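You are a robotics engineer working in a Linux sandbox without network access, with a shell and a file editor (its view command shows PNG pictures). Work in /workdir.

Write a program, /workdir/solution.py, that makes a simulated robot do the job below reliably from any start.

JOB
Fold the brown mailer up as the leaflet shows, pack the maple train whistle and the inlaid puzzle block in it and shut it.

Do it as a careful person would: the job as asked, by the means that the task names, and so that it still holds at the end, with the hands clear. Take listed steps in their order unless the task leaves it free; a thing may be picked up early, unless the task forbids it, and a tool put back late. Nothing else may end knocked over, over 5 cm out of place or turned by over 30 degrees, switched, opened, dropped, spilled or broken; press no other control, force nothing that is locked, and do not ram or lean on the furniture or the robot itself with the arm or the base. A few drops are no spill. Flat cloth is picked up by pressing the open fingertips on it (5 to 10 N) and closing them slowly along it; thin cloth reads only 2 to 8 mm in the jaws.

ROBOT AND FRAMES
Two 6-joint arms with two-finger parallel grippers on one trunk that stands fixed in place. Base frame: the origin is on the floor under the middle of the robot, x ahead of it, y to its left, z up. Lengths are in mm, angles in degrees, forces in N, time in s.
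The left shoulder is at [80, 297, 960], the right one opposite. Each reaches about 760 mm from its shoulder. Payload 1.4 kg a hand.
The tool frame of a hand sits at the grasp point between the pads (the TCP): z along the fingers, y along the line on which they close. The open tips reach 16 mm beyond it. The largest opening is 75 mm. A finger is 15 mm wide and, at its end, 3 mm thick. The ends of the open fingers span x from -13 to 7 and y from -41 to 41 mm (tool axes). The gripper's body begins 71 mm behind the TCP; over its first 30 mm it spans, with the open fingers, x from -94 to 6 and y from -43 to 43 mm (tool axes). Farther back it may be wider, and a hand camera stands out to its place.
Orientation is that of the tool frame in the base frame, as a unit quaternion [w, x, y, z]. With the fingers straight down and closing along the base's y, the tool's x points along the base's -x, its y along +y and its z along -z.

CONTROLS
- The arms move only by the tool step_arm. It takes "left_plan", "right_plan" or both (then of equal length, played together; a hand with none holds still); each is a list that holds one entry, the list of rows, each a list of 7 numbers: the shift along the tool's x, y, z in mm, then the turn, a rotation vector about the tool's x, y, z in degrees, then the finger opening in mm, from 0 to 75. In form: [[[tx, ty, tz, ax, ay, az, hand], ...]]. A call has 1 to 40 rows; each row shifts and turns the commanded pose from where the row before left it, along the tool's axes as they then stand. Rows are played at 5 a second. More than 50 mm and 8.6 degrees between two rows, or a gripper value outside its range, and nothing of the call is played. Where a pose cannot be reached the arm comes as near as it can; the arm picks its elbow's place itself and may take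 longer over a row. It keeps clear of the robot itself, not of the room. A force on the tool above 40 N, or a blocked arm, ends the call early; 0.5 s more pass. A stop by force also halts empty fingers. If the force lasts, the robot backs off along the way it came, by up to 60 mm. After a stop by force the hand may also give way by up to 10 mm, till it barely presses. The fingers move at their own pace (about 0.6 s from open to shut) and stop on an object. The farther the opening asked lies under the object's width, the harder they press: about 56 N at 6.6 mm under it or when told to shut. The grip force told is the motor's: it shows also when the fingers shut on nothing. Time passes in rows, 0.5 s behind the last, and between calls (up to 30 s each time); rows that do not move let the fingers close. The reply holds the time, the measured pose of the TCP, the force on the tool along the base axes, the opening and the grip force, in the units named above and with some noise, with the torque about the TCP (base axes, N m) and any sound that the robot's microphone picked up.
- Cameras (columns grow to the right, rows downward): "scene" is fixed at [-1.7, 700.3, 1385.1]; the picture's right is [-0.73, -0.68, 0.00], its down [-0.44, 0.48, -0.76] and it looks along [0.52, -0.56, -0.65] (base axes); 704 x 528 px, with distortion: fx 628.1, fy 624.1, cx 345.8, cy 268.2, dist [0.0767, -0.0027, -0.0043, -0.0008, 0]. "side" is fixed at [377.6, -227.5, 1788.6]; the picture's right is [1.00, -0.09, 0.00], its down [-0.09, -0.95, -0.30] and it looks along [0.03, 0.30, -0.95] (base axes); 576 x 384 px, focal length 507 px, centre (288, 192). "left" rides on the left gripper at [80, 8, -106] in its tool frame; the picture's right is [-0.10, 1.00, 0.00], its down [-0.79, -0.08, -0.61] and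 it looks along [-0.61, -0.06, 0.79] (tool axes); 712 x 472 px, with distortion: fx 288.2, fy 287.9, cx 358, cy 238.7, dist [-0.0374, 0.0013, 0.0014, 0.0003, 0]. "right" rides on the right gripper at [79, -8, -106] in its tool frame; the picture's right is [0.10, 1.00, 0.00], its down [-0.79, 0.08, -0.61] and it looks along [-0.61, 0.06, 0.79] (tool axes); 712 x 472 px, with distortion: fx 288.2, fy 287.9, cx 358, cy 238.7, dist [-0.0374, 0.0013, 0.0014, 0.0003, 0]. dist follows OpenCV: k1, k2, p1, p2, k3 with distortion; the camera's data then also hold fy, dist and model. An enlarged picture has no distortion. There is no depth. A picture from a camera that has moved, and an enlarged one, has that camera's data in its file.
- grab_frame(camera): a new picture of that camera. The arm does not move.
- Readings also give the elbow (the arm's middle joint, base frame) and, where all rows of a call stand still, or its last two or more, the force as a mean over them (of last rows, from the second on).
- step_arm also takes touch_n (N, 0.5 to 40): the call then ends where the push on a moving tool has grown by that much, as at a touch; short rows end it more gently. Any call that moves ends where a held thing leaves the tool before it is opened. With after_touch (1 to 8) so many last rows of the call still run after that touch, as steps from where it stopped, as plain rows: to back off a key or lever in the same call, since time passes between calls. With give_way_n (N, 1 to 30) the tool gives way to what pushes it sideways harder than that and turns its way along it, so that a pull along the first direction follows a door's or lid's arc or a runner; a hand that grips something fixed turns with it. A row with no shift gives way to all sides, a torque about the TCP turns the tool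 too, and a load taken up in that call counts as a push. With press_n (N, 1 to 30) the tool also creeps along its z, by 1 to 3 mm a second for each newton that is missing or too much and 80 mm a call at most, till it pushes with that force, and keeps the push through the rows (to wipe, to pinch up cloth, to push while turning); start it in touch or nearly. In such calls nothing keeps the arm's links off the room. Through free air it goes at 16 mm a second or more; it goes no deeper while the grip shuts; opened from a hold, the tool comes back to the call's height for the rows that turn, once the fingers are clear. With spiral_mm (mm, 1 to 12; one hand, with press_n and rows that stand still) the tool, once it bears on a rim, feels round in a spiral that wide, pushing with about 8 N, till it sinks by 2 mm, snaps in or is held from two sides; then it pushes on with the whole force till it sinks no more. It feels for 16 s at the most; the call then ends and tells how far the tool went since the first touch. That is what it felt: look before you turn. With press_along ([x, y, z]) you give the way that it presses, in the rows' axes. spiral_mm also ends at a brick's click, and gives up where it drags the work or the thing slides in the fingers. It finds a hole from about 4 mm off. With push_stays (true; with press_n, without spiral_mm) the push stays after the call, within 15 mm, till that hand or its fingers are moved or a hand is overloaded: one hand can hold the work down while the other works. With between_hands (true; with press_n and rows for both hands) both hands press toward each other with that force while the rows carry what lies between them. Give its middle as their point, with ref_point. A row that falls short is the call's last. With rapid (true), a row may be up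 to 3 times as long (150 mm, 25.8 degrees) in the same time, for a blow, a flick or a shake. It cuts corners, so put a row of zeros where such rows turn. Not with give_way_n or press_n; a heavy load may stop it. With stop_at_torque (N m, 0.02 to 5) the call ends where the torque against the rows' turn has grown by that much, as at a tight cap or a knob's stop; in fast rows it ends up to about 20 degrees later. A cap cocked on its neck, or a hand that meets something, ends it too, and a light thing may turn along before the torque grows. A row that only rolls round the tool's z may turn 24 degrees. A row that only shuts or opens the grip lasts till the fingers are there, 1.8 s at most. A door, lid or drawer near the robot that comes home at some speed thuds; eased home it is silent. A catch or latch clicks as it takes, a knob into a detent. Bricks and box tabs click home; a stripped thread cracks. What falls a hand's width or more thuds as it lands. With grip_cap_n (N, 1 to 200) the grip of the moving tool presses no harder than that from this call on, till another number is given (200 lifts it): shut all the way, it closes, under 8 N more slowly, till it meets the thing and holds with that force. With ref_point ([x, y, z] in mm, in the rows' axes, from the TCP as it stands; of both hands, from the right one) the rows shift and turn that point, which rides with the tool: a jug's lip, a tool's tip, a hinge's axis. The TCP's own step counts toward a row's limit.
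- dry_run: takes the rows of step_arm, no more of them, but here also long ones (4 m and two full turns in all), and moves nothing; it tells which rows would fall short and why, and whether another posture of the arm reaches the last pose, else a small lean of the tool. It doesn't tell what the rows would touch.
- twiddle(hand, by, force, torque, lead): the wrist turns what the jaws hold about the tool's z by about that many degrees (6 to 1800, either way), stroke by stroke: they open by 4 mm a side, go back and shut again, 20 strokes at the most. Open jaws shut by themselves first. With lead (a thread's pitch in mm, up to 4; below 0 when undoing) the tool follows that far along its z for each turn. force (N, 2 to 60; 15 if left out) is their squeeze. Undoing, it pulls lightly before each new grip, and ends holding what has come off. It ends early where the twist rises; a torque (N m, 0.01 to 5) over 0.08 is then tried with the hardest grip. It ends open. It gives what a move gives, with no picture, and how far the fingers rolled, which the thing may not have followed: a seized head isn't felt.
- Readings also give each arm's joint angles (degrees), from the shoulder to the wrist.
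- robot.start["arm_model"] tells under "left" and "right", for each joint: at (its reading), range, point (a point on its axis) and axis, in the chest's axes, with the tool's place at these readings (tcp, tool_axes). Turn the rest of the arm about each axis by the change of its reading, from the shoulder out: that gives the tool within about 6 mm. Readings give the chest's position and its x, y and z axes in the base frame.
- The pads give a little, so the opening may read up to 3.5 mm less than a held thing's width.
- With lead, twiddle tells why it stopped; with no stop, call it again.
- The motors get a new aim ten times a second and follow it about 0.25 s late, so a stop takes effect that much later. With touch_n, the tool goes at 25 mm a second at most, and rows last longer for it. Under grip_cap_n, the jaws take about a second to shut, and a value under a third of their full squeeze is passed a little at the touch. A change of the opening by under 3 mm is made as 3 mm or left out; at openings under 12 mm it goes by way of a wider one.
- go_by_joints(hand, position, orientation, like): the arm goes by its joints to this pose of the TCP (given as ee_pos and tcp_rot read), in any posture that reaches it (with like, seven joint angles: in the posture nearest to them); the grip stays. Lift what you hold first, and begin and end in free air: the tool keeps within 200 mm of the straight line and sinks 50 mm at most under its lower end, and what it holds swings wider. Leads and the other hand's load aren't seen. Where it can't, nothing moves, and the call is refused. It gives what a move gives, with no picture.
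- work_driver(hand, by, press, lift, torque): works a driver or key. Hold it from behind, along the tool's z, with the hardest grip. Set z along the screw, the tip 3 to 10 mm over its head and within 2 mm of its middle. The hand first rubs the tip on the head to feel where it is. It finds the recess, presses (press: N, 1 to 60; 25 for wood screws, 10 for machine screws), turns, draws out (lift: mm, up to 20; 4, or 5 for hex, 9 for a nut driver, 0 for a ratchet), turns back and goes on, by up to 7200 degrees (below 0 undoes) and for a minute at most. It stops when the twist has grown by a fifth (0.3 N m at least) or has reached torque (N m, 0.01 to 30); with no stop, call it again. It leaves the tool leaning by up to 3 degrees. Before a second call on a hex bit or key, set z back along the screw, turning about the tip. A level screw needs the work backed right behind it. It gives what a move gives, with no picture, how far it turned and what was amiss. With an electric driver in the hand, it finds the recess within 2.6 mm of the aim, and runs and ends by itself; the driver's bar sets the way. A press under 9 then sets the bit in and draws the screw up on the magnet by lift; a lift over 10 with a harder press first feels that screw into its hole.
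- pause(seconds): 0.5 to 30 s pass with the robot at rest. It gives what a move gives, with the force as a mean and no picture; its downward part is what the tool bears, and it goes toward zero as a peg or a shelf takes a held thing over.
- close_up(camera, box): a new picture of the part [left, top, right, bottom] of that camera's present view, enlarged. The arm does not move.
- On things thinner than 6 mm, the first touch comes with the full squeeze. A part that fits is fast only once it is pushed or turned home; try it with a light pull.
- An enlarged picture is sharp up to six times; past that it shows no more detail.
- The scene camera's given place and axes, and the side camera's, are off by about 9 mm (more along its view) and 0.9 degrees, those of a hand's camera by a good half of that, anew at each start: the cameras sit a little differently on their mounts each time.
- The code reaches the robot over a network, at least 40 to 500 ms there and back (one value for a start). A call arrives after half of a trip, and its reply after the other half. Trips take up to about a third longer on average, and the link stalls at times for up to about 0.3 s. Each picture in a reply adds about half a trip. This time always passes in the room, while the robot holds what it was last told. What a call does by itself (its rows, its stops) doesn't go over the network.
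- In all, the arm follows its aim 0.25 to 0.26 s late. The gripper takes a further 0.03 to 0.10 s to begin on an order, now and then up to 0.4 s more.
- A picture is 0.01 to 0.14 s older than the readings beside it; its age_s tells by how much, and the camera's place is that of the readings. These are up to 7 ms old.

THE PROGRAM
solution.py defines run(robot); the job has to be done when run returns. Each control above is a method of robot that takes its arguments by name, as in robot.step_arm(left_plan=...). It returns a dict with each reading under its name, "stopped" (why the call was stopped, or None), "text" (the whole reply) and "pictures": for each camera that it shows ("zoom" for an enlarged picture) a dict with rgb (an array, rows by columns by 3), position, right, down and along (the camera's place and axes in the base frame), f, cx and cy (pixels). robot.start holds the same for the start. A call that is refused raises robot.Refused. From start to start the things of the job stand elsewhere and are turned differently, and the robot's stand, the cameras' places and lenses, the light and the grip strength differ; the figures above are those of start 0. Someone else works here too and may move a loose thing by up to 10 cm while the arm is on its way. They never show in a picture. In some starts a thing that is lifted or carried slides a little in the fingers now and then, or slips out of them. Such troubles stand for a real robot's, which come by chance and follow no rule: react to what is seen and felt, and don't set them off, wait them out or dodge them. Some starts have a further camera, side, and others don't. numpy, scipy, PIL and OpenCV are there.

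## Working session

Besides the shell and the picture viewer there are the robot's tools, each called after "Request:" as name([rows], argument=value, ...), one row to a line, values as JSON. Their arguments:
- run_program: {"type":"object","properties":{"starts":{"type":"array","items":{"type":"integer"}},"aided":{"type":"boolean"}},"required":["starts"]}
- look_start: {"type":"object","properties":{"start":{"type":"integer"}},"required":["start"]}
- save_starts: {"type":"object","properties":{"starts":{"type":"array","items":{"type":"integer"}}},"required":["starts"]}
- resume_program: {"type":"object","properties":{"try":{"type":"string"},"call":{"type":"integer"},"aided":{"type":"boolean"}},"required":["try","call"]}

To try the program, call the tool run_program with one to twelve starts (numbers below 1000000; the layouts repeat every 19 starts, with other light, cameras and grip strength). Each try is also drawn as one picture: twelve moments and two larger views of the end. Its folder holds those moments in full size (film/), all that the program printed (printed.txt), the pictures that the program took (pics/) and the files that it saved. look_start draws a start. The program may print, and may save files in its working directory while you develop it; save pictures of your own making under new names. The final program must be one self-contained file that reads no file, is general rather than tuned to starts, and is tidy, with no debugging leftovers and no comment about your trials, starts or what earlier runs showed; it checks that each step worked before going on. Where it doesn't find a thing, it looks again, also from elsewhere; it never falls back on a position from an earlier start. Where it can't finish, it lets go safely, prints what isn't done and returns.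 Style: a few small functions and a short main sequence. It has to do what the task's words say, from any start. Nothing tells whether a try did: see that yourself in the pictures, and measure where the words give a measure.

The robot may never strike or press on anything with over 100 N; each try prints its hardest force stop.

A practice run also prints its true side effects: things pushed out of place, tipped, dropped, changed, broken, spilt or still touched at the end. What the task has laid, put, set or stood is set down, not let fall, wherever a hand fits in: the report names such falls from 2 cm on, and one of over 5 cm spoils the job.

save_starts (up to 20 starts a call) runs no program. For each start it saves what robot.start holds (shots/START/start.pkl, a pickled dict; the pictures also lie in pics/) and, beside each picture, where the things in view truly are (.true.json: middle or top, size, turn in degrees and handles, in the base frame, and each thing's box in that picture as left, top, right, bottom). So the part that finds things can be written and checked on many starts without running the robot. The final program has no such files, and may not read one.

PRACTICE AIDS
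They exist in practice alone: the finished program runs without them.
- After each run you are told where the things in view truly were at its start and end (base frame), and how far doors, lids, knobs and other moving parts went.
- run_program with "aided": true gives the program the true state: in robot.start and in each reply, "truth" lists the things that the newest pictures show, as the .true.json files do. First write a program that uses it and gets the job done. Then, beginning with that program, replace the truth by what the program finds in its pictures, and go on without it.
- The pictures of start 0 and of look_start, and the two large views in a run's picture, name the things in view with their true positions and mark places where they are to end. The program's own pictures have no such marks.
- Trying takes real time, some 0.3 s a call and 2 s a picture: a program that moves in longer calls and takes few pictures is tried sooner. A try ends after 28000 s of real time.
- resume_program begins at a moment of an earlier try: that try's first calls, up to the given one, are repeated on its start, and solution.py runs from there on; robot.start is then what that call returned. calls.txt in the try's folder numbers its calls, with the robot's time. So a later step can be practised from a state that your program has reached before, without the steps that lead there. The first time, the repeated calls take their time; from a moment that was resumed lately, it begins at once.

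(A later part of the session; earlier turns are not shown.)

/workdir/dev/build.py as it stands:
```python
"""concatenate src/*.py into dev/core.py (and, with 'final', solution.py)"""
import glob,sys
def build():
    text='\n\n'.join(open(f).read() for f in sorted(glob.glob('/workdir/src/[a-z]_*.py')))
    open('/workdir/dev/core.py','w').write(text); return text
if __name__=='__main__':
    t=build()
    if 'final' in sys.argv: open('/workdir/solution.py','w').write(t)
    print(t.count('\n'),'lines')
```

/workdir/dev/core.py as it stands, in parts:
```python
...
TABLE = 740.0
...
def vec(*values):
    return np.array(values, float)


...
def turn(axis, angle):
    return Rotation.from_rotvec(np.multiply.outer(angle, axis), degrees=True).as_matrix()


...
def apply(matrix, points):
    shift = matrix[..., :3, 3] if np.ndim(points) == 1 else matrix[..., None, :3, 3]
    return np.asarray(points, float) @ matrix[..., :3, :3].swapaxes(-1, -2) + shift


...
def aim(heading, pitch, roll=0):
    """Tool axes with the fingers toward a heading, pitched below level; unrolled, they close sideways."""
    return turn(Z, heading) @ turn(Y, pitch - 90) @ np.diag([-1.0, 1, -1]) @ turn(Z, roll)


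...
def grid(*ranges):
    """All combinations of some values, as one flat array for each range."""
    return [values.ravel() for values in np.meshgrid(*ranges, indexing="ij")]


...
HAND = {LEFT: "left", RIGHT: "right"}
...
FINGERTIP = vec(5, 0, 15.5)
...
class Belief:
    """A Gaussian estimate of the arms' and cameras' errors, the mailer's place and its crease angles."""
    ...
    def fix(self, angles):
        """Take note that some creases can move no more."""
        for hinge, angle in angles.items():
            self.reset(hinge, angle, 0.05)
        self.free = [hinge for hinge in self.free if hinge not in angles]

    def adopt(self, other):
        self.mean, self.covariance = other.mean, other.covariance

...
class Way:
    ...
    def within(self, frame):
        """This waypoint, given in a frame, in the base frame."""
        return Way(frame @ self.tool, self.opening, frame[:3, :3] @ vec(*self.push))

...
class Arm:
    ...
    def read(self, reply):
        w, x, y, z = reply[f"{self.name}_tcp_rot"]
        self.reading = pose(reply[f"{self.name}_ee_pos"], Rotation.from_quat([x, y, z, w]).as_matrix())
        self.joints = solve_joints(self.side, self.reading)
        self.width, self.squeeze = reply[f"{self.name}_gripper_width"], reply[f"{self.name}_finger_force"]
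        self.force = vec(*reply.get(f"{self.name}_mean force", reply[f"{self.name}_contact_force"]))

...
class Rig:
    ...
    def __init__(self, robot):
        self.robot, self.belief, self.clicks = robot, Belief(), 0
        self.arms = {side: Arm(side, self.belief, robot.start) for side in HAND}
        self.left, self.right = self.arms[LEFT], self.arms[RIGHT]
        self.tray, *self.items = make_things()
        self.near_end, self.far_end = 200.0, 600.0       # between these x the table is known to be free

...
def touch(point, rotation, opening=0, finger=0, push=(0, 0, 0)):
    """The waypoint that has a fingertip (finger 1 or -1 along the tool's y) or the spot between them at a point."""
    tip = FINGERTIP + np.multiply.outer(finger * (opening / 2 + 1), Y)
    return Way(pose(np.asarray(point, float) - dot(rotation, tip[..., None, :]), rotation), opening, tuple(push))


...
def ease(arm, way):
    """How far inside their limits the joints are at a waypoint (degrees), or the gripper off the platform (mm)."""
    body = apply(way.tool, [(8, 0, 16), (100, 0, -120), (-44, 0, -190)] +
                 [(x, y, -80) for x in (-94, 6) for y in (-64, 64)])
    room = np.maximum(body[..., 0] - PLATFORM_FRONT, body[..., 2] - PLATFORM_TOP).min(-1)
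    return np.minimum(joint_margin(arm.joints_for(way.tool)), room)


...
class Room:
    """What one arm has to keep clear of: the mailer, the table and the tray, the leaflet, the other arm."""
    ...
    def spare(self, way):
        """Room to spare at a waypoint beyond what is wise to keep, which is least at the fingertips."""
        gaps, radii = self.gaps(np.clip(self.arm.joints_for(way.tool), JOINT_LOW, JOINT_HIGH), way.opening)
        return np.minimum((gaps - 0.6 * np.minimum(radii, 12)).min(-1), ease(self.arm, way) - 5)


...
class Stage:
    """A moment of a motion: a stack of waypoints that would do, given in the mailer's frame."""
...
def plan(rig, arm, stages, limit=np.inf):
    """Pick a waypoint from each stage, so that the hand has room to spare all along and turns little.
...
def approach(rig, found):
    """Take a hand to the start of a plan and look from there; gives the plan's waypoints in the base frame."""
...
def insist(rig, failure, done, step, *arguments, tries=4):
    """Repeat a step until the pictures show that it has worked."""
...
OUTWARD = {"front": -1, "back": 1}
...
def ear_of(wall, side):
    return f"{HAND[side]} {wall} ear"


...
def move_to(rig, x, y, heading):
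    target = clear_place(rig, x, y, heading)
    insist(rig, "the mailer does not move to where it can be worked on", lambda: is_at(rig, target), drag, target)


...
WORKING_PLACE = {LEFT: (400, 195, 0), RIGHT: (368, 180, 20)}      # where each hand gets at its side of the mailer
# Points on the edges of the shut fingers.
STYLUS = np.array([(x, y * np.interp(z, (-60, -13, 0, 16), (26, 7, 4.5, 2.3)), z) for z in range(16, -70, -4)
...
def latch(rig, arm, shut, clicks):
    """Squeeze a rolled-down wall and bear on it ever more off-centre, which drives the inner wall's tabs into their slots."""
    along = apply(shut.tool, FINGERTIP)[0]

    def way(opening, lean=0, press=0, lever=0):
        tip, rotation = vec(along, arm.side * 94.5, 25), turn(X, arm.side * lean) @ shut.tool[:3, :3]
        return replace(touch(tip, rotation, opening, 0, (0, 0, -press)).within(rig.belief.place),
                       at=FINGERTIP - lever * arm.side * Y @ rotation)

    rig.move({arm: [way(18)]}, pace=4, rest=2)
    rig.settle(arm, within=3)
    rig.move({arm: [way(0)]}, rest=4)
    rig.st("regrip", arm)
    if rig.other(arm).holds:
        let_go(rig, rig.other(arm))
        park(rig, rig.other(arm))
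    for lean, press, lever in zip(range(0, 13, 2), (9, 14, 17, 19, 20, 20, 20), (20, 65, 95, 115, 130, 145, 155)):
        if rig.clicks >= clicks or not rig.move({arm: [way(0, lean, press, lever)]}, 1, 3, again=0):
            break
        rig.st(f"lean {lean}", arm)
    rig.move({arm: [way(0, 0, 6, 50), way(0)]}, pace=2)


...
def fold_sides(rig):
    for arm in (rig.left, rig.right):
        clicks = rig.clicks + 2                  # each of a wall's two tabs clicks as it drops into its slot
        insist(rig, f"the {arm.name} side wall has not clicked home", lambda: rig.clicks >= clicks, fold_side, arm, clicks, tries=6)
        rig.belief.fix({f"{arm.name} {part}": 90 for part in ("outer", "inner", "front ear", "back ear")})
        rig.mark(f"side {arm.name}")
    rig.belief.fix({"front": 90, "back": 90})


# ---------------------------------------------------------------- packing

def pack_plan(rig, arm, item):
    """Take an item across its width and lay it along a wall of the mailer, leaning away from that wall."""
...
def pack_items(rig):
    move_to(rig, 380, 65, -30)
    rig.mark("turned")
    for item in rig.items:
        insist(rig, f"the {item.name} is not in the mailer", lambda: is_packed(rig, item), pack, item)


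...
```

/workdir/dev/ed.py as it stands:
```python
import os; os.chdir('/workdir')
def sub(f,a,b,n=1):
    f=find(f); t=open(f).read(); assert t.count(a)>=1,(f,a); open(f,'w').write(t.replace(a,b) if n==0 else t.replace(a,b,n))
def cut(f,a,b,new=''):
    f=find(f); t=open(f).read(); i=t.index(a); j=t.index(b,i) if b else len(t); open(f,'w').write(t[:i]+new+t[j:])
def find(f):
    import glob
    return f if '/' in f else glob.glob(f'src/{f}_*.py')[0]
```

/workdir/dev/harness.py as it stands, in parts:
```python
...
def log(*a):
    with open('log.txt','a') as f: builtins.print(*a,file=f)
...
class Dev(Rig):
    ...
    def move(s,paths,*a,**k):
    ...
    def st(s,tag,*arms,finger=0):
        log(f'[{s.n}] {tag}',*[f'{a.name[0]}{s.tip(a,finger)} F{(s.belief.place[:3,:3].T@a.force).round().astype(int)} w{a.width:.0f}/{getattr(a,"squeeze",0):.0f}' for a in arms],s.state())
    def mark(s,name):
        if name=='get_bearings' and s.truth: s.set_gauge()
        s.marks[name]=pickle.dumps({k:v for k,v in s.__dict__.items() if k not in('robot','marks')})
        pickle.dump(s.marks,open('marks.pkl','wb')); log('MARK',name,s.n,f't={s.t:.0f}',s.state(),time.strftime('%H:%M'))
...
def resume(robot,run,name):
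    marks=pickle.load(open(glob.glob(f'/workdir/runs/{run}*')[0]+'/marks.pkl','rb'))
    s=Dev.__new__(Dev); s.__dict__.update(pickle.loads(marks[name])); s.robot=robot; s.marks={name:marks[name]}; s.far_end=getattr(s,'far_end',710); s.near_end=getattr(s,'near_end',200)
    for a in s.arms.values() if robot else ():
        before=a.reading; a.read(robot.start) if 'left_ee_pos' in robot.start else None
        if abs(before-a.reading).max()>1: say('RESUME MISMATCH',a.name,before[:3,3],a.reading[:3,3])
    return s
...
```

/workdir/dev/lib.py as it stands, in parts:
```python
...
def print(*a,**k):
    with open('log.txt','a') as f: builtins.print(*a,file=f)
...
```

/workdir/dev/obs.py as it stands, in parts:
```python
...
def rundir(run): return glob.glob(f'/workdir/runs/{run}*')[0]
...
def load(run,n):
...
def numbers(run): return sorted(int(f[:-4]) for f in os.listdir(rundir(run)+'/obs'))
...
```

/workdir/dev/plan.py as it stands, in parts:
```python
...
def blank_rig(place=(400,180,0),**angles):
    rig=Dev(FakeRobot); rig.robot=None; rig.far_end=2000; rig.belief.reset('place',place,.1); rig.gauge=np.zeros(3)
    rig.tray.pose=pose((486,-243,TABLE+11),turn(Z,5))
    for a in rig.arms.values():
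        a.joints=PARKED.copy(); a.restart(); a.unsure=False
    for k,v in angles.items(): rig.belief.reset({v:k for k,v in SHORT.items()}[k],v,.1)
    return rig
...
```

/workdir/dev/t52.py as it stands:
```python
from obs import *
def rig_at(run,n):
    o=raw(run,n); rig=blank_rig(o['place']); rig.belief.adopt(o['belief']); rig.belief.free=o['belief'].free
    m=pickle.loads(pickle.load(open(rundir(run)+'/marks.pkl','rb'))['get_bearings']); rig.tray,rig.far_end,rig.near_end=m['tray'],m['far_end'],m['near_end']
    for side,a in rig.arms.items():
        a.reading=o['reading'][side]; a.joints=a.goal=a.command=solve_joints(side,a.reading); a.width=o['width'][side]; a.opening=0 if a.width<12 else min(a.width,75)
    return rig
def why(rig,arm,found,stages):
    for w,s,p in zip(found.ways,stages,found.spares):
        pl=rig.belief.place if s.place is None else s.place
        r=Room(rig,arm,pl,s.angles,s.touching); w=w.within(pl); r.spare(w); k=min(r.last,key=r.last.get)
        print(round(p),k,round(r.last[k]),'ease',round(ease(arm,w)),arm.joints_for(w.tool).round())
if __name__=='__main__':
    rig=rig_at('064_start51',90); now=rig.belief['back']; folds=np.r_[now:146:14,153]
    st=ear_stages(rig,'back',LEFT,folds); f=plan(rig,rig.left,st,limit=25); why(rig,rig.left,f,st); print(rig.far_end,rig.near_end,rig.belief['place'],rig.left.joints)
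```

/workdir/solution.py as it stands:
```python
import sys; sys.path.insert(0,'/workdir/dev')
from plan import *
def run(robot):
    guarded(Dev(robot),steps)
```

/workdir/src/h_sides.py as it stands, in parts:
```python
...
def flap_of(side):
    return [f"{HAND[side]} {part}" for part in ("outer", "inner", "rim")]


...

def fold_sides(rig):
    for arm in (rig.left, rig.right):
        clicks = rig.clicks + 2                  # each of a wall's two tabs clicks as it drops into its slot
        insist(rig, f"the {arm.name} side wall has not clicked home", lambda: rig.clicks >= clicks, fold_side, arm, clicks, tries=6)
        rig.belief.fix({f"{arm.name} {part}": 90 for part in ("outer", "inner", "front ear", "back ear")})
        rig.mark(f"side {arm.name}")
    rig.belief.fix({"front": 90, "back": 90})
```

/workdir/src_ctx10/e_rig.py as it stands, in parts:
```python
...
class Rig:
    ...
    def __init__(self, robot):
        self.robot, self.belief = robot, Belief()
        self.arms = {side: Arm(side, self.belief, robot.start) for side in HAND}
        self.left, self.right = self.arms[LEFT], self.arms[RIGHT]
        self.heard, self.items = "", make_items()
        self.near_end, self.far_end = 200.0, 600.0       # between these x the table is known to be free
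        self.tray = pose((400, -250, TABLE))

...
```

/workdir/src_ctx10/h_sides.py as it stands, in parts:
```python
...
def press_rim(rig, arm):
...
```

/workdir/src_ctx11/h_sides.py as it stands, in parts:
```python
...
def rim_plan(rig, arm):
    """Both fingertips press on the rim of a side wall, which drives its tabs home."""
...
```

```bash
cd /workdir/runs; for d in 070*; do echo "== $d $(grep -E '^---' $d/log.txt | awk '{print $2 ($2=="steadied"?$4:"")}' | sort | uniq -c | awk '{printf "%s:%s ",$2,$1}')"; grep -E ">>|ASTRAY|UNSEEN|not seen|REFUSED|hands gap|platform" $d/log.txt | grep -v "heard: click, click$" | cut -c1-190; grep -E "crease tuck" $d/log.txt | awk '{printf "%s ",$4}'; done
```

```text
== 070_start1901 drag:3 fold_ear:5 fold_side:2 pack:3 raise_wall:9 steadiedbend:6 steadiedclose_lid:3 take_hold:4 
[488] spot puzzle block 0.00 !! not seen
118 == 070_start1902 drag:3 fold_ear:4 fold_side:2 pack:2 raise_wall:8 steadiedbend:6 steadiedclose_lid:3 take_hold:4 
   >> 384 stopped in row 7 (right hand): the arm was blocked; the commanded pose is now the measured one
117 == 070_start1903 drag:5 fold_ear:5 fold_side:2 pack:2 raise_wall:7 steadiedbend:6 steadiedclose_lid:3 take_hold:4 
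116 == 070_start1906 drag:3 fold_ear:5 fold_side:2 pack:2 raise_wall:8 steadiedbend:7 steadiedclose_lid:3 take_hold:4 
[520] !! ASTRAY glance 60.0 269.0 
117 == 070_start1907 drag:4 fold_ear:4 fold_side:2 pack:2 raise_wall:9 steadiedbend:6 steadiedclose_lid:3 take_hold:4 
!! platform 25 left 0
!! platform 27 left -1
   >> 177 stopped in row 4 (left hand): the force on the tool passed its limit at 40 N (the readings are from after the stop); the commanded pose is now the measured one
117 == 070_start1908 drag:3 fold_ear:4 fold_side:2 pack:2 raise_wall:9 steadiedbend:6 steadiedclose_lid:3 take_hold:4 
117 == 070_start1910 drag:3 fold_ear:4 fold_side:2 pack:2 raise_wall:8 steadiedbend:6 steadiedclose_lid:3 take_hold:4 
117 == 070_start1913 drag:3 fold_ear:4 fold_side:2 pack:2 raise_wall:8 steadiedbend:6 steadiedclose_lid:3 take_hold:5 
   >> 78 stopped in row 3 (left hand): the force on the tool passed its limit at 40 N (the readings are from after the stop); the commanded pose is now the measured one
118 == 070_start1916 drag:3 fold_ear:5 fold_side:2 pack:2 raise_wall:8 steadiedbend:6 steadiedclose_lid:3 take_hold:4 
118 == 070_start1917 drag:3 fold_ear:4 fold_side:2 pack:2 raise_wall:10 steadiedbend:6 steadiedclose_lid:3 take_hold:4 
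116 == 070_start1918 drag:3 fold_ear:4 fold_side:2 pack:2 raise_wall:8 steadiedbend:6 steadiedclose_lid:3 take_hold:4 
!! platform 23 left -10
   >> 23 left hand out of reach, approached as far as the arm can: row 12 (row 12: the arm would meet the robot's body; short by 1.0 mm and 3.0 degrees)
!! platform 25 left 1
   >> 25 left hand out of reach, approached as far as the arm can: row 11 (row 11: the arm would meet the robot's body; short by 2.0 mm and 5.0 degrees)
!! platform 27 left 3
   >> 27 left hand out of reach, approached as far as the arm can: row 7 (row 7: the arm would meet the robot's body; short by 3.0 mm and 4.0 degrees)
   >> 29 left hand out of reach, approached as far as the arm can: row 6 (row 6: the arm would meet the robot's body; short by 1.0 mm and 3.0 degrees)
117 
```

```bash
cd /workdir/runs; python3 - <<'EOF'
import sys,glob,pickle,os; sys.path.insert(0,'/workdir/dev')
from plan import *
for d in sorted(glob.glob('/workdir/runs/06[0-7]*')):
    fs=sorted(glob.glob(d+'/obs/*.pkl'))
    if not fs: continue
    try: T=pickle.load(open(fs[-1],'rb'))['truth']
    except Exception as e: continue
    t=open(d+'/log.txt').read()
    if 'left wall top' in T and T['left wall top']['now']>60 and T['right wall top']['now']>60:
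        print(os.path.basename(d)[:3]+d[-2:],*(round(T[k]['now']) for k in('left wall top','right wall top')),'pr',t.count('--- press_rim'),'cl',t.count('click'),end=' | ')
print(); print(T['left wall top'],T['left inner wall'])
EOF
grep -h -E "click|press_rim|MARK side|MARK fold_s" 062_start38/log.txt 062_start53/log.txt 064_start39/log.txt | cut -c1-150; grep -n -A22 "def rim_plan" ../src_ctx10/*.py | cut -d- -f3- | cut -c1-160;  sed -n '/MARK squeezed left/,/MARK side left/p' 070_start1916/log.txt | sed -E 's/Lf=.*//' | cut -c1-120
```

```text
060t0 88 86 pr 2 cl 4 | 06017 90 90 pr 2 cl 4 | 060t9 89 92 pr 2 cl 4 | 06119 76 70 pr 0 cl 2 | 06120 80 79 pr 0 cl 4 | 06122 78 76 pr 0 cl 4 | 06123 78 77 pr 0 cl 2 | 06125 79 79 pr 0 cl 4 | 06134 79 76 pr 0 cl 2 | 06238 88 92 pr 0 cl 4 | 06241 88 93 pr 0 cl 4 | 06244 89 89 pr 0 cl 4 | 06245 89 92 pr 0 cl 4 | 06248 88 92 pr 0 cl 4 | 06250 88 93 pr 0 cl 4 | 06251 88 91 pr 0 cl 4 | 06253 89 89 pr 0 cl 4 | 06255 90 91 pr 0 cl 4 | 06256 88 92 pr 0 cl 4 | 06439 79 79 pr 0 cl 4 | 06440 78 80 pr 0 cl 4 | 06441 80 89 pr 1 cl 4 | 06444 79 80 pr 0 cl 4 | 06445 79 87 pr 1 cl 4 | 06451 89 70 pr 4 cl 3 | 06544 79 79 pr 0 cl 0 | 06651 78 80 pr 0 cl 2 | 06744 79 80 pr 0 cl 0 | 
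{'name': 'brown mailer left wall top', 'centre': [384.0, 174.0, 801.0], 'moves': 'turns', 'axis': [1.0, 0.0, 0.0], 'pivot': [384.0, 177.0, 801.0], 'now': 79.3, 'shut_open': [90.0, 0.0]} {'name': 'brown mailer left inner wall', 'centre': [384.0, 170.0, 773.0], 'handles': [[384.0, 169.0, 752.0]], 'moves': 'turns', 'axis': [1.0, 0.0, 0.0], 'pivot': [384.0, 170.0, 802.0], 'now': 99.9, 'shut_open': [90.0, 0.0]}
   >> 334 heard: click, click
MARK side left 341 t=1210 F=88 B=88 LO=90 LT=78 LI=101 Lf=90 Lb=90 Rf=96 Rb=91 | [392. 193.  -1.] z742 t0 03:55
MARK side right 390 t=1364 F=88 B=88 LO=90 LT=78 LI=101 Lf=90 Lb=90 RO=90 RT=77 RI=102 Rf=90 Rb=90 | [368. 220.  20.] z742 t0 03:57
   >> 462 heard: click, click
   >> 390 heard: click, click
MARK side left 397 t=1356 F=88 B=88 LO=90 LT=78 LI=101 Lf=90 Lb=90 Rf=98 Rb=87 | [386. 189.  -1.] z742 t0 03:56
MARK side right 447 t=1512 F=88 B=88 LO=90 LT=78 LI=101 Lf=90 Lb=90 RO=90 RT=76 RI=103 Rf=90 Rb=90 | [369. 175.  21.] z743 t1 03:58
   >> 501 heard: click, click
   >> 378 heard: click, click
MARK side left 385 t=1405 F=87 B=88 LO=90 LT=79 LI=100 Lf=90 Lb=90 Rf=95 Rb=92 | [386. 192.  -2.] z742 t0 05:03
   >> 425 heard: click, click
MARK side right 432 t=1567 F=89 B=89 LO=90 LT=79 LI=100 Lf=90 Lb=90 RO=90 RT=78 RI=101 Rf=90 Rb=90 | [360. 172.  21.] z743 t1 05:05
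../src_ctx10/h_sides.py:185:def rim_plan(rig, arm):
    """Both fingertips press on the rim of a side wall, which drives its tabs home."""
    heading, pitch, tilt = grid((90, -90), (80, 85, 90, 95, 100), range(0, 21, 5))
    rotation = turn(Y, -tilt) @ aim(heading, pitch)

    def stage(height, press):
        ways = touch(vec(0, arm.side * 93.5, height) + 3 * rotation[:, :, 0], rotation, 50, 0, (0, 0, -press))
        touching = (*flap_of(arm.side), *(ear_of(wall, arm.side) for wall in OUTWARD))
        return Stage(ways, {}, touching, ((pitch - 90) / 10) ** 2 + (tilt / 5) ** 2, np.arange(len(tilt)))

    return plan(rig, arm, [stage(85, 0), stage(64, 0), *(stage(63, press) for press in (5, 10, 15, 21, 12, 0)), stage(90, 0)])


def press_rim(rig, arm):
    found = rim_plan(rig, arm)
    log("rim", np.round(found.spares), found.cost)
    _, *ways = approach(rig, found)
    for way in ways:
        rig.move({arm: [way]}, pace=6, rest=3)
        rig.st("rim", arm)
    rig.belief.expect(dict.fromkeys(flap_of(arm.side)[:2], 90), 7)


MARK squeezed left 342 t=1160 LO=90 LT=70 LI=110 
[344] regrip l[ 0.8 96.2 24.7] F[-1  1  0] w8/59 LO=90 LT=69 LI=111 
[346] away r[-61.4 -60.9  62.6] F[ 1  2 -2] w32/0 LO=90 LT=69 LI=111 
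[348] lean 0 l[-0.4 94.5 23.8] F[-1  1  5] w8/59 LO=90 LT=69 LI=111 
[349] lean 2 l[-2.3 95.1 22.3] F[-1  1 11] w8/59 LO=90 LT=70 LI=110 
[350] lean 4 l[-3.8 95.3 21.5] F[-2  2 15] w9/59 LO=90 LT=72 LI=108 
[351] lean 6 l[-4.5 96.  20.4] F[ 0  2 19] w10/59 LO=90 LT=75 LI=106 
[352] lean 8 l[-5.9 96.6 19.3] F[-1  3 21] w11/59 LO=90 LT=79 LI=102 
   >> 353 heard: click, click
[353] lean 10 l[-5.3 97.3 19.5] F[-1  2 22] w13/59 LO=90 LT=83 LI=98 
[356] away l[-36.7  92.6  96.9] F[3 1 0] w39/0 LO=90 LT=75 LI=104 
[364] t=1225 seen 0.75 F=89 B=86 LO=89 LI=90 
MARK side left 364 t=1225 LO=90 LT=75 LI=104 
```

```bash
cd /workdir; grep -n -B1 -A7 "press_rim" src_ctx9/*.py src_ctx10/*.py | grep -v "def press_rim(" | grep -E "press_rim|move_to|insist|for arm" | cut -c1-190; grep -h -E "\] rim " runs/062_start38/log.txt runs/062_start53/log.txt | sed -E 's/ (F=[0-9]+|B=[0-9]+|[LR][Ofb]=90)//g; s/z74.*//' | cut -c1-110 | head -20; cd dev; python3 - <<'EOF'
from ed import *
t=open('/workdir/src_ctx10/h_sides.py').read()
i=t.index('def rim_plan'); j=t.index('def press_rim(')
sub('h','def fold_sides(rig):',t[i:j]+'def fold_sides(rig):')
EOF
python3 build.py; cat > t61.py <<'EOF'
from t52 import *
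run='070_start1916'; n=[m for m in numbers(run) if m>400][0]
m=pickle.loads(pickle.load(open(rundir(run)+'/marks.pkl','rb'))['fold_sides'])
for lid,wing in ((0,0),(6,8)):
  for place in ((400,195,0),(400,240,0),(368,180,20),(368,235,20),(380,65,-30),(380,110,-30),(383,65,0),(383,150,0)):
    rig=blank_rig(place); rig.belief.adopt(deepcopy(m['belief'])); rig.far_end=600; rig.belief['place']=place; rig.belief['lid']=lid
    for s in HAND.values(): rig.belief[s+' wing']=wing
    out=[]
    for arm in rig.arms.values():
        f=rim_plan(rig,arm); h,p,t=(g[f.picks[1]] for g in grid((90, -90), (80, 85, 90, 95, 100), range(0, 21, 5)))
        r=Room(rig,arm,None,(),(*flap_of(arm.side), *(ear_of(wall, arm.side) for wall in OUTWARD))); w=f.ways[2].within(rig.belief.place); r.spare(w); k=min(r.last,key=r.last.get)
        out.append(f'{f.cost:.0f} h{h} p{p} t{t} {k} {r.last[k]:.0f} e{ease(arm,w):.0f}')
    print(lid,place,*out,sep=' | ')
EOF
python3 t61.py
```

```text
src_ctx9/h_sides.py-218-    for arm in rig.arms.values():
src_ctx9/h_sides.py:219:        press_rim(rig, arm)
src_ctx10/h_sides.py-218-    for arm in rig.arms.values():
src_ctx10/h_sides.py:219:        press_rim(rig, arm)
[445] rim l[ 1.4 90.2 65.7] F[0 0 1] w50/0 LT=78 LI=101 RT=77 RI=102 | [385.  57. -25.] 
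[446] rim l[ 0.9 90.6 64.5] F[1 0 7] w50/0 LT=78 LI=101 RT=77 RI=102 | [385.  57. -25.] 
[447] rim l[ 0.8 90.8 63.9] F[ 0  0 12] w50/0 LT=78 LI=101 RT=77 RI=102 | [385.  57. -25.] 
[448] rim l[ 0.2 89.6 62. ] F[ 1  0 16] w49/0 RT=77 RI=102 | [385.  57. -25.] 
[449] rim l[-0.1 90.5 61. ] F[ 0 -1 21] w49/0 RT=77 RI=102 | [385.  57. -25.] 
[450] rim l[ 0.3 89.9 62.3] F[ 1  1 14] w50/0 RT=77 RI=102 | [385.  57. -25.] 
[451] rim l[ 1.1 89.5 64. ] F[1 0 3] w50/0 RT=77 RI=102 | [385.  57. -25.] 
[452] rim l[-0.2 89.3 89.2] F[ 1  0 -1] w50/0 RT=77 RI=102 | [385.  57. -25.] 
[461] rim r[  0.1 -95.7  65.1] F[ 0 -1  1] w50/0 RT=77 RI=102 | [385.  57. -25.] 
[462] rim r[ -0.5 -95.2  63.4] F[0 1 7] w50/0 RT=81 RI=98 | [385.  57. -25.] 
[463] rim r[ -1.1 -95.2  62.8] F[ 0  2 11] w50/0 RT=81 RI=98 | [385.  57. -25.] 
[464] rim r[ -1.  -95.1  61.4] F[ 0  1 15] w50/0  | [385.  57. -25.] 
[465] rim r[ -1.4 -95.   59.6] F[ 0  2 21] w50/0  | [385.  57. -25.] 
[466] rim r[ -0.8 -95.   61.1] F[ 0  1 13] w50/0  | [385.  57. -25.] 
[467] rim r[  0.3 -96.   63.3] F[-1 -1  1] w50/0  | [385.  57. -25.] 
[468] rim r[  0.1 -97.7  86.3] F[ 0  0 -2] w50/0  | [385.  57. -25.] 
[485] rim l[ 0.7 89.8 66.2] F[0 0 1] w50/0 LT=78 LI=101 RT=76 RI=103 | [377.  63. -30.] 
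[486] rim l[ 0.3 90.2 64.6] F[0 0 7] w50/0 LT=78 LI=101 RT=76 RI=103 | [377.  63. -30.] 
[487] rim l[ 0.1 91.2 64.1] F[ 1  0 12] w50/0 LT=79 LI=100 RT=76 RI=103 | [377.  63. -30.] 
[488] rim l[-0.  90.7 62.8] F[-1  0 17] w50/0 RT=76 RI=103 | [377.  63. -30.] 
1972 lines
0 | (400, 195, 0) | 10 h90 p90 t5 left wing 6 e30 | 47 h90 p80 t10 tuck 5 e13
0 | (400, 240, 0) | 10 h90 p90 t5 left wing 6 e38 | 267 h90 p80 t20 front 21 e2
0 | (368, 180, 20) | 14 h90 p95 t5 left wing 6 e9 | 14 h-90 p95 t0 right wing -1 e8
0 | (368, 235, 20) | 10 h90 p90 t5 left wing 6 e18 | 30 h-90 p100 t5 right wing 5 e4
0 | (380, 65, -30) | 10 h90 p90 t5 left wing 6 e38 | 10 h90 p90 t5 tuck 6 e32
0 | (380, 110, -30) | 10 h90 p90 t5 left wing 6 e45 | 10 h90 p90 t5 lid 6 e24
0 | (383, 65, 0) | 13 h90 p95 t5 left wing 6 e10 | 57 h90 p80 t10 tuck -2 e52
0 | (383, 150, 0) | 10 h90 p90 t5 left wing 6 e22 | 44 h90 p85 t10 tuck 0 e31
6 | (400, 195, 0) | 49 h90 p90 t10 left wing -1 e30 | 91 h90 p85 t15 tuck 2 e9
6 | (400, 240, 0) | 49 h90 p90 t10 left wing -1 e38 | 267 h90 p80 t20 right wing 16 e2
6 | (368, 180, 20) | 50 h90 p90 t10 left wing -1 e5 | 50 h-90 p90 t10 tuck -2 e5
6 | (368, 235, 20) | 49 h90 p90 t10 left wing -1 e18 | 60 h-90 p95 t10 right wing -3 e2
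6 | (380, 65, -30) | 49 h90 p90 t10 left wing -1 e39 | 39 h90 p90 t10 right wing 4 e34
6 | (380, 110, -30) | 49 h90 p90 t10 left wing -1 e46 | 39 h90 p90 t10 right wing 4 e26
6 | (383, 65, 0) | 49 h90 p90 t10 left wing -1 e7 | 100 h90 p80 t15 tuck -1 e58
6 | (383, 150, 0) | 49 h90 p90 t10 left wing -1 e22 | 90 h90 p85 t15 tuck 0 e39
```

```bash
cd /workdir/dev; python3 - <<'EOF'
from ed import *
cut('h','def rim_plan','def fold_sides','''def rim_plan(rig, arm):
    heading, pitch, tilt = grid((90, -90), (80, 85, 90, 95, 100), range(0, 21, 5))
    rotation = turn(Y, -tilt) @ aim(heading, pitch)

    def stage(height, press):
        ways = touch(vec(0, arm.side * 93.5, height) + 3 * rotation[:, :, 0], rotation, 50, 0, (0, 0, -press))
        touching = (*flap_of(arm.side), *(ear_of(wall, arm.side) for wall in OUTWARD))
        return Stage(ways, {}, touching, ((pitch - 90) / 10) ** 2 + (tilt / 5) ** 2, np.arange(len(tilt)))

    return plan(rig, arm, [stage(85, 0), stage(64, 0), *(stage(63, press) for press in (5, 10, 15, 21, 12, 0)), stage(90, 0)])


def press_rim(rig, arm):
    """Press on a side wall's rim with both fingertips, which drives its tabs all the way home."""
    _, *ways = approach(rig, rim_plan(rig, arm))
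    for way in ways:
        rig.move({arm: [way]}, pace=6, rest=3)
        rig.st("rim", arm)
        if apply(arm.tool, FINGERTIP)[2] < TABLE + 52:
            rig.move({arm: ways[-1:]}, pace=6)
            raise Astray
    rig.seated.add(arm.side)


''')
sub('h','''    rig.belief.fix({"front": 90, "back": 90})
''','''    rig.belief.fix({"front": 90, "back": 90})
    move_to(rig, *PACKING_PLACE)
    rig.mark("turned")
    for arm in rig.arms.values():
        insist(rig, f"the {arm.name} side wall is not pressed home", lambda: arm.side in rig.seated, press_rim, arm)
''')
sub('h','# Points on the edges','PACKING_PLACE = (380, 65, -30)\n# Points on the edges')
sub('i','''    move_to(rig, 380, 65, -30)
    rig.mark("turned")
''','''    move_to(rig, *PACKING_PLACE)
''')
sub('e','''        self.robot, self.belief, self.clicks = robot, Belief(), 0
''','''        self.robot, self.belief = robot, Belief()
        self.clicks, self.seated = 0, set()              # the clicks heard, and the side walls pressed home
''')
sub('h','''        if rig.clicks >= clicks or not rig.move({arm: [way(0, lean, press, lever)]}, 1, 3, again=0):
            break
        rig.st(f"lean {lean}", arm)
    rig.move({arm: [way(0, 0, 6, 50), way(0)]}, pace=2)
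''','''        if not rig.move({arm: [way(0, lean, press, lever)]}, pace=1, rest=3, again=0) or rig.clicks >= clicks:
            break
        rig.st(f"lean {lean}", arm)
    rig.st(f"lean {lean}", arm)
    rig.move({arm: [way(0, lean / 2, 6, 50)]}, pace=2)
''')
sub('dev/harness.py',"s.near_end=getattr(s,'near_end',200)","s.seated=getattr(s,'seated',set())")
EOF
python3 build.py; cd ../runs; grep -B4 -A3 ">> 177" 070_start1907/log.txt | cut -c1-130; grep -E "^(17[6-8]) " 070_start1907/trace.txt | sed 's/  */ /g' | cut -c1-220;  grep -B4 -A3 ">> 78" 070_start1913/log.txt | cut -c1-130; grep -E "^(7[7-9]) " 070_start1913/trace.txt | sed 's/  */ /g' | cut -c1-220; grep -B3 -A3 ">> 384" 070_start1902/log.txt | cut -c1-130;  grep -E "^(38[3-5]) " 070_start1902/trace.txt | sed 's/  */ /g' | cut -c1-220
```

```text
1989 lines
[169] t=569 seen 0.81 B=83 Lf=11 Lb=-8 Rb=-15 | [419. 178. -16.] 
--- raise_wall front
[171] glance 236/302 [ 0.8  0.6 -0. ] 
pry left [36. 28. 28. 29. 22. 14. 19. 29.] 5.1
   >> 177 stopped in row 4 (left hand): the force on the tool passed its limit at 40 N (the readings are from after the stop); the
[179] caught l[-79.9 125.5   1.4] F[1 2 9] w56/5 B=84 Lf=12 Lb=-6 Rb=-14 | [412. 182. -17.] z742 t0
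[180] leant l[-79.8 108.7  22.8] F[0 4 8] w50/4 B=84 Lf=66 Lb=-6 Rb=-14 | [415. 180. -15.] z742 t0
resync left [ 0.1 -0.6  0.6 -0.2  0.2 -0. ]
176 ['settle', 'settle'] l goal [ -3.4 32.6 114.3 31.7 84.9 -18.9] cmd [-1.2 -2.2 1.8 -1.5 -0.2 0.3] got [-0.1 -0.3 0.7 -0.3 -0.2 -0.2] real [-0. 0.1 -0.2 0.1 -0. 0.1] F [ 1. -0. -1.] T [0.02, -0.03, -0.03] w75
177 ['lift_ear', 'pry'] l goal [ -3.4 34.4 114.8 29.4 84.9 -18.9] cmd [-1.2 1.5 3.4 -4.8 -0.2 -0. ] got [ 0.1 -0.5 0.2 -0.5 -0. 0. ] real [ 0. 0.1 -0. 0. 0. -0. ] F [-0. 0. 1.] T [0.06, -0.06, 0.03] w75
178 ['move', 'move'] l goal [ -3.4 34.4 114.8 29.4 84.9 -18.9] cmd [-1.4 1.5 3.1 -4.5 0.1 0.2] got [-0.4 -1.2 1.6 -2.4 -0.1 0.3] real [-0. -0. -0.1 0.1 0. -0. ] F [ 1. -5. 15.] T [0.64, -0.19, -0.02] w75
[70] t=221 seen 0.86 Lb=25 | [290. 214.   4.] !! off [4.8 1.3 0.8] 
--- raise_wall back
[72] glance 297/317 [ 2.7 -0.3 -1.6] !! off [4.  1.2 1. ] 
pinch left [-3. -3.  6. 21. 18. 15. 12.  8.  5.] 21.3
   >> 78 stopped in row 3 (left hand): the force on the tool passed its limit at 40 N (the readings are from after the stop); the 
[80] shut l[59.3 99.3 38.7] F[4 1 0] w2/44 Lb=68 | [287. 199.   8.] z741 t0
[81] fold 84 l[ 18.4 100.7  20.7] F[-1  2  8] w2/44 B=81 LO=9 Lf=8 Lb=34 LW=-3 | [307. 178.  17.] z758 t9
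[85] away l[ 18.5 123.2  64.7] F[ 0 -1 -2] w32/0 B=40 Lb=35 | [312. 172.  25.] z741 t0
77 ['settle', 'settle'] l goal [-15.9 71.1 57. 84.7 77.9 -27. ] cmd [ 0.4 0.8 1. 2.3 -0.3 0.1] got [-0.1 -0.6 0.3 -3.1 -0.1 -0.2] real [-0. 0. 0.1 0. -0. -0. ] F [-3. -1. 2.] T [0.13, -0.49, 0.02] w32
78 ['fold_by_ear', 'pinch'] l goal [-12.8 67. 68.9 76.2 76.1 -24.4] cmd [ 0.5 0.8 1. 2.8 -0.3 0.6] got [-2.3 2.9 -8.3 5.5 1.5 -1.7] real [ 0. -0. 0.1 -0.1 0.1 -0.1] F [-3. -0. 2.] T [0.03, -0.05, -0.03] w32
79 ['move', 'move'] l goal [-12.8 67. 68.9 76.2 76.1 -24.4] cmd [ 0.5 0.8 1. 2.8 -0.3 0.6] got [ 0.2 -0.1 0.9 2.6 0.4 0.6] real [-0. 0.1 -0.1 0.1 -0. -0. ] F [0. 1. 1.] T [0.04, -0.03, -0.05] w32
[381] lean 4 r[ -10.9 -100.5   19.8] F[-2 -1 17] w9/56 LO=90 LT=78 LI=101 Lf=90 Lb=90 RO=90 RT=72 RI=108 Rf=90 Rb=90 | [359. 187. 
[382] lean 6 r[ -11.  -101.8   19.7] F[-3 -3 19] w10/55 LO=90 LT=78 LI=101 Lf=90 Lb=90 RO=90 RT=75 RI=105 Rf=90 Rb=90 | [359. 187.
[383] lean 8 r[ -11.3 -103.1   19.5] F[-3 -3 20] w12/55 LO=90 LT=78 LI=101 Lf=90 Lb=90 RO=90 RT=79 RI=102 Rf=90 Rb=90 | [359. 187.
   >> 384 heard: click, click
   >> 384 stopped in row 7 (right hand): the arm was blocked; the commanded pose is now the measured one
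[387] away r[ -56.7 -111.1   91.5] F[ 3  1 -1] w39/0 LO=90 LT=78 LI=101 Lf=90 Lb=90 RO=90 RT=81 RI=98 Rf=90 Rb=90 | [360. 176.  21
resync right [ 0.3  0.1 -0.6  0.4  0.4  0.5]
[396] t=1268 seen 0.65 F=90 B=88 RO=90 RI=83 Rf=94 Rb=93 | [365. 172.  21.] ?RI=83/90
383 ['fold_side', 'latch'] r goal [ 54.1 55.6 71.3 34.1 111.6 30.6] cmd [ 0.2 7.7 5.6 12. 6.2 -5.3] got [-0.4 -0.1 1.1 0.8 0.2 0.7] real [-0. 0. -0.2 0.1 -0.1 -0.1] F [-1. -4. 20.] T [2.42, 0.67, -0.04] w12
384 ['fold_side', 'latch'] r goal [ 54.7 56.8 69.1 36.2 113.4 30.5] cmd [ 0.2 7.8 5.7 12.4 6.8 -5.8] got [-0.6 -0.6 0.3 -2.7 -3.4 3.3] real [ 0. -0. -0. 0. 0. 0.] F [-2. -4. 20.] T [0.67, 0.4, -0.17] w9
385 ['fold_side', 'latch'] r goal [ 51.6 51.7 79.1 26.2 104.3 31.1] cmd [-0.2 -1.6 1. 0.3 0.1 -0.2] got [ 0.1 -0.5 0.2 2. 2.7 -1.1] real [ 0. 0.1 -0.2 0.1 0.1 0. ] F [-0. 0. 0.] T [0.47, -0.01, -0.11] w9
```

```bash
cd /workdir; ls; ls dev src; cat solution.py; wc -l src/*.py; cat dev/build.py; cat dev/plan.py
```

```text
dev
my
pics
runs
shots
solution.py
src
src_ctx10
src_ctx11
src_ctx12
src_ctx6
src_ctx7
src_ctx8
src_ctx9
start0
dev:
__pycache__
all43.sh
build.py
core.py
dry.py
dw.sh
ed.py
exp.py
expry.py
geo.py
grid.py
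harness.py
harness_ctx9.py
last.sh
layouts.py
lib.py
log.txt
model.py
mont.py
obs.py
plan.py
t1.py
t10.py
t11.py
t12.py
t13.py
t14.py
t15.py
t16.py
t17.py
t18.py
t19.py
t2.py
t20.py
t21.py
t22.py
t23.py
t24.py
t25.py
t26.py
t27.py
t28.py
t29.py
t3.py
t30.py
t31.py
t32.py
t33.py
t34.py
t35.py
t36.py
t37.py
t38.py
t39.py
t4.py
t40.py
t41.py
t42.py
t43.py
t44.py
t45.py
t46.py
t47.py
t48.py
t49.py
t5.py
t50.py
t51.py
t52.py
t53.py
t54.py
t6.py
t60.py
t61.py
t7.py
t8.py
t9.py
top.py
vis0.py
walls.sh

src:
a_geometry.py
b_arm.py
c_mailer.py
d_vision.py
e_rig.py
f_moves.py
g_walls.py
h_sides.py
i_pack.py
j_lid.py
m_main.py
import sys; sys.path.insert(0,'/workdir/dev')
from plan import *
def run(robot):
    guarded(Dev(robot),steps)
  106 src/a_geometry.py
   75 src/b_arm.py
  130 src/c_mailer.py
  383 src/d_vision.py
  209 src/e_rig.py
  379 src/f_moves.py
  160 src/g_walls.py
  248 src/h_sides.py
   97 src/i_pack.py
  155 src/j_lid.py
   27 src/m_main.py
 1969 total
"""concatenate src/*.py into dev/core.py (and, with 'final', solution.py)"""
import glob,sys
def build():
    text='\n\n'.join(open(f).read() for f in sorted(glob.glob('/workdir/src/[a-z]_*.py')))
    open('/workdir/dev/core.py','w').write(text); return text
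if __name__=='__main__':
    t=build()
    if 'final' in sys.argv: open('/workdir/solution.py','w').write(t)
    print(t.count('\n'),'lines')
"""offline feasibility helpers"""
import sys; sys.path.insert(0,'/workdir/dev')
from harness import *
LAY=[(315,253,-24),(330,99,-13),(371,273,8),(468,237,37),(332,276,16),(389,175,-37),(397,57,-13),(264,111,3),(329,240,22),(409,166,8),(467,205,32),(356,51,-6),(367,205,-21),(299,222,-5),(303,160,7),(418,30,4),(325,108,4),(472,242,-39),(276,164,26)]
def PL(x,y,h): return pose((x,y,TABLE),turn(Z,h))
FLAT={k:0. for k in HINGES}
E0=np.zeros(15)
def margin(side,tool): return joint_margin(readings_for(side,tool,E0))
_c={}
def cloud(g):
    g=round(g)
    if g not in _c:
        P=model.gripper_parts(g); _c[g]=(np.vstack([P['f+'][::3],P['f-'][::3]]),np.vstack([P[k][::2] for k in model.BODY]))
    return _c[g]
def dist(name,M,pts):
    L=apply(inverse(M),pts); d2=outside_by(name,L); dz=abs(L[:,2]-1.5)-1.5
    return np.where((d2<0)&(dz<0),np.maximum(d2,dz),np.hypot(np.maximum(d2,0),np.maximum(dz,0))).min()
def gaps(tool,g,ang,touching=()):
    "tool in box frame"
    f,b=(apply(tool,c) for c in cloud(g)); al=np.vstack([f,b]); out={'table':al[:,2].min()}
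    for k,M in panel_poses(np.eye(4),ang).items(): out[k]=dist(k,M,b if k in touching else al)
    return out
def worst(d): k=min(d,key=d.get); return round(d[k]),SHORT.get(k,k)
def platform(tool):
    body=apply(tool,[(8,0,16),(100,0,-120),(-44,0,-190)]+[(x,y,-80) for x in(-94,6) for y in(-64,64)])
    return np.maximum(body[:,0]-160,body[:,2]-872).min()
def grasp(sx,side,r,d,phi,flip):
    c,s=cos_sin(phi)
    return pose((sx*(59+r),side*(95+d),1.5),axes_from(-vec(sx*c,side*s,0),flip*vec(sx*s,-side*c,0)))
class FakeRobot:
    start=pickle.load(open('/workdir/shots/9/start.pkl','rb'))
def blank_rig(place=(400,180,0),**angles):
    rig=Dev(FakeRobot); rig.robot=None; rig.far_end=2000; rig.belief.reset('place',place,.1); rig.gauge=np.zeros(3)
    rig.tray.pose=pose((486,-243,TABLE+11),turn(Z,5))
    for a in rig.arms.values():
        a.joints=PARKED.copy(); a.restart(); a.unsure=False
    for k,v in angles.items(): rig.belief.reset({v:k for k,v in SHORT.items()}[k],v,.1)
    return rig
def why(rig,arm,stages,p):
    out=[]
    for st,w in zip(stages,p.ways):
        pl=rig.belief.place if st.place is None else st.place; r=Room(rig,arm,pl,st.angles,st.touching); w=w.within(pl); s=r.spare(w)
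        q=arm.joints_for(w.tool); m=np.minimum(q-JOINT_LOW,JOINT_HIGH-q); d={**r.last,f'j{m.argmin()+1}':m.min()-5,'plat':ease(arm,w)-4.99}; k=min(d,key=d.get)
        out.append(f'{s:.0f}{SHORT.get(k,k)[:4]}')
    return ' '.join(out)
```

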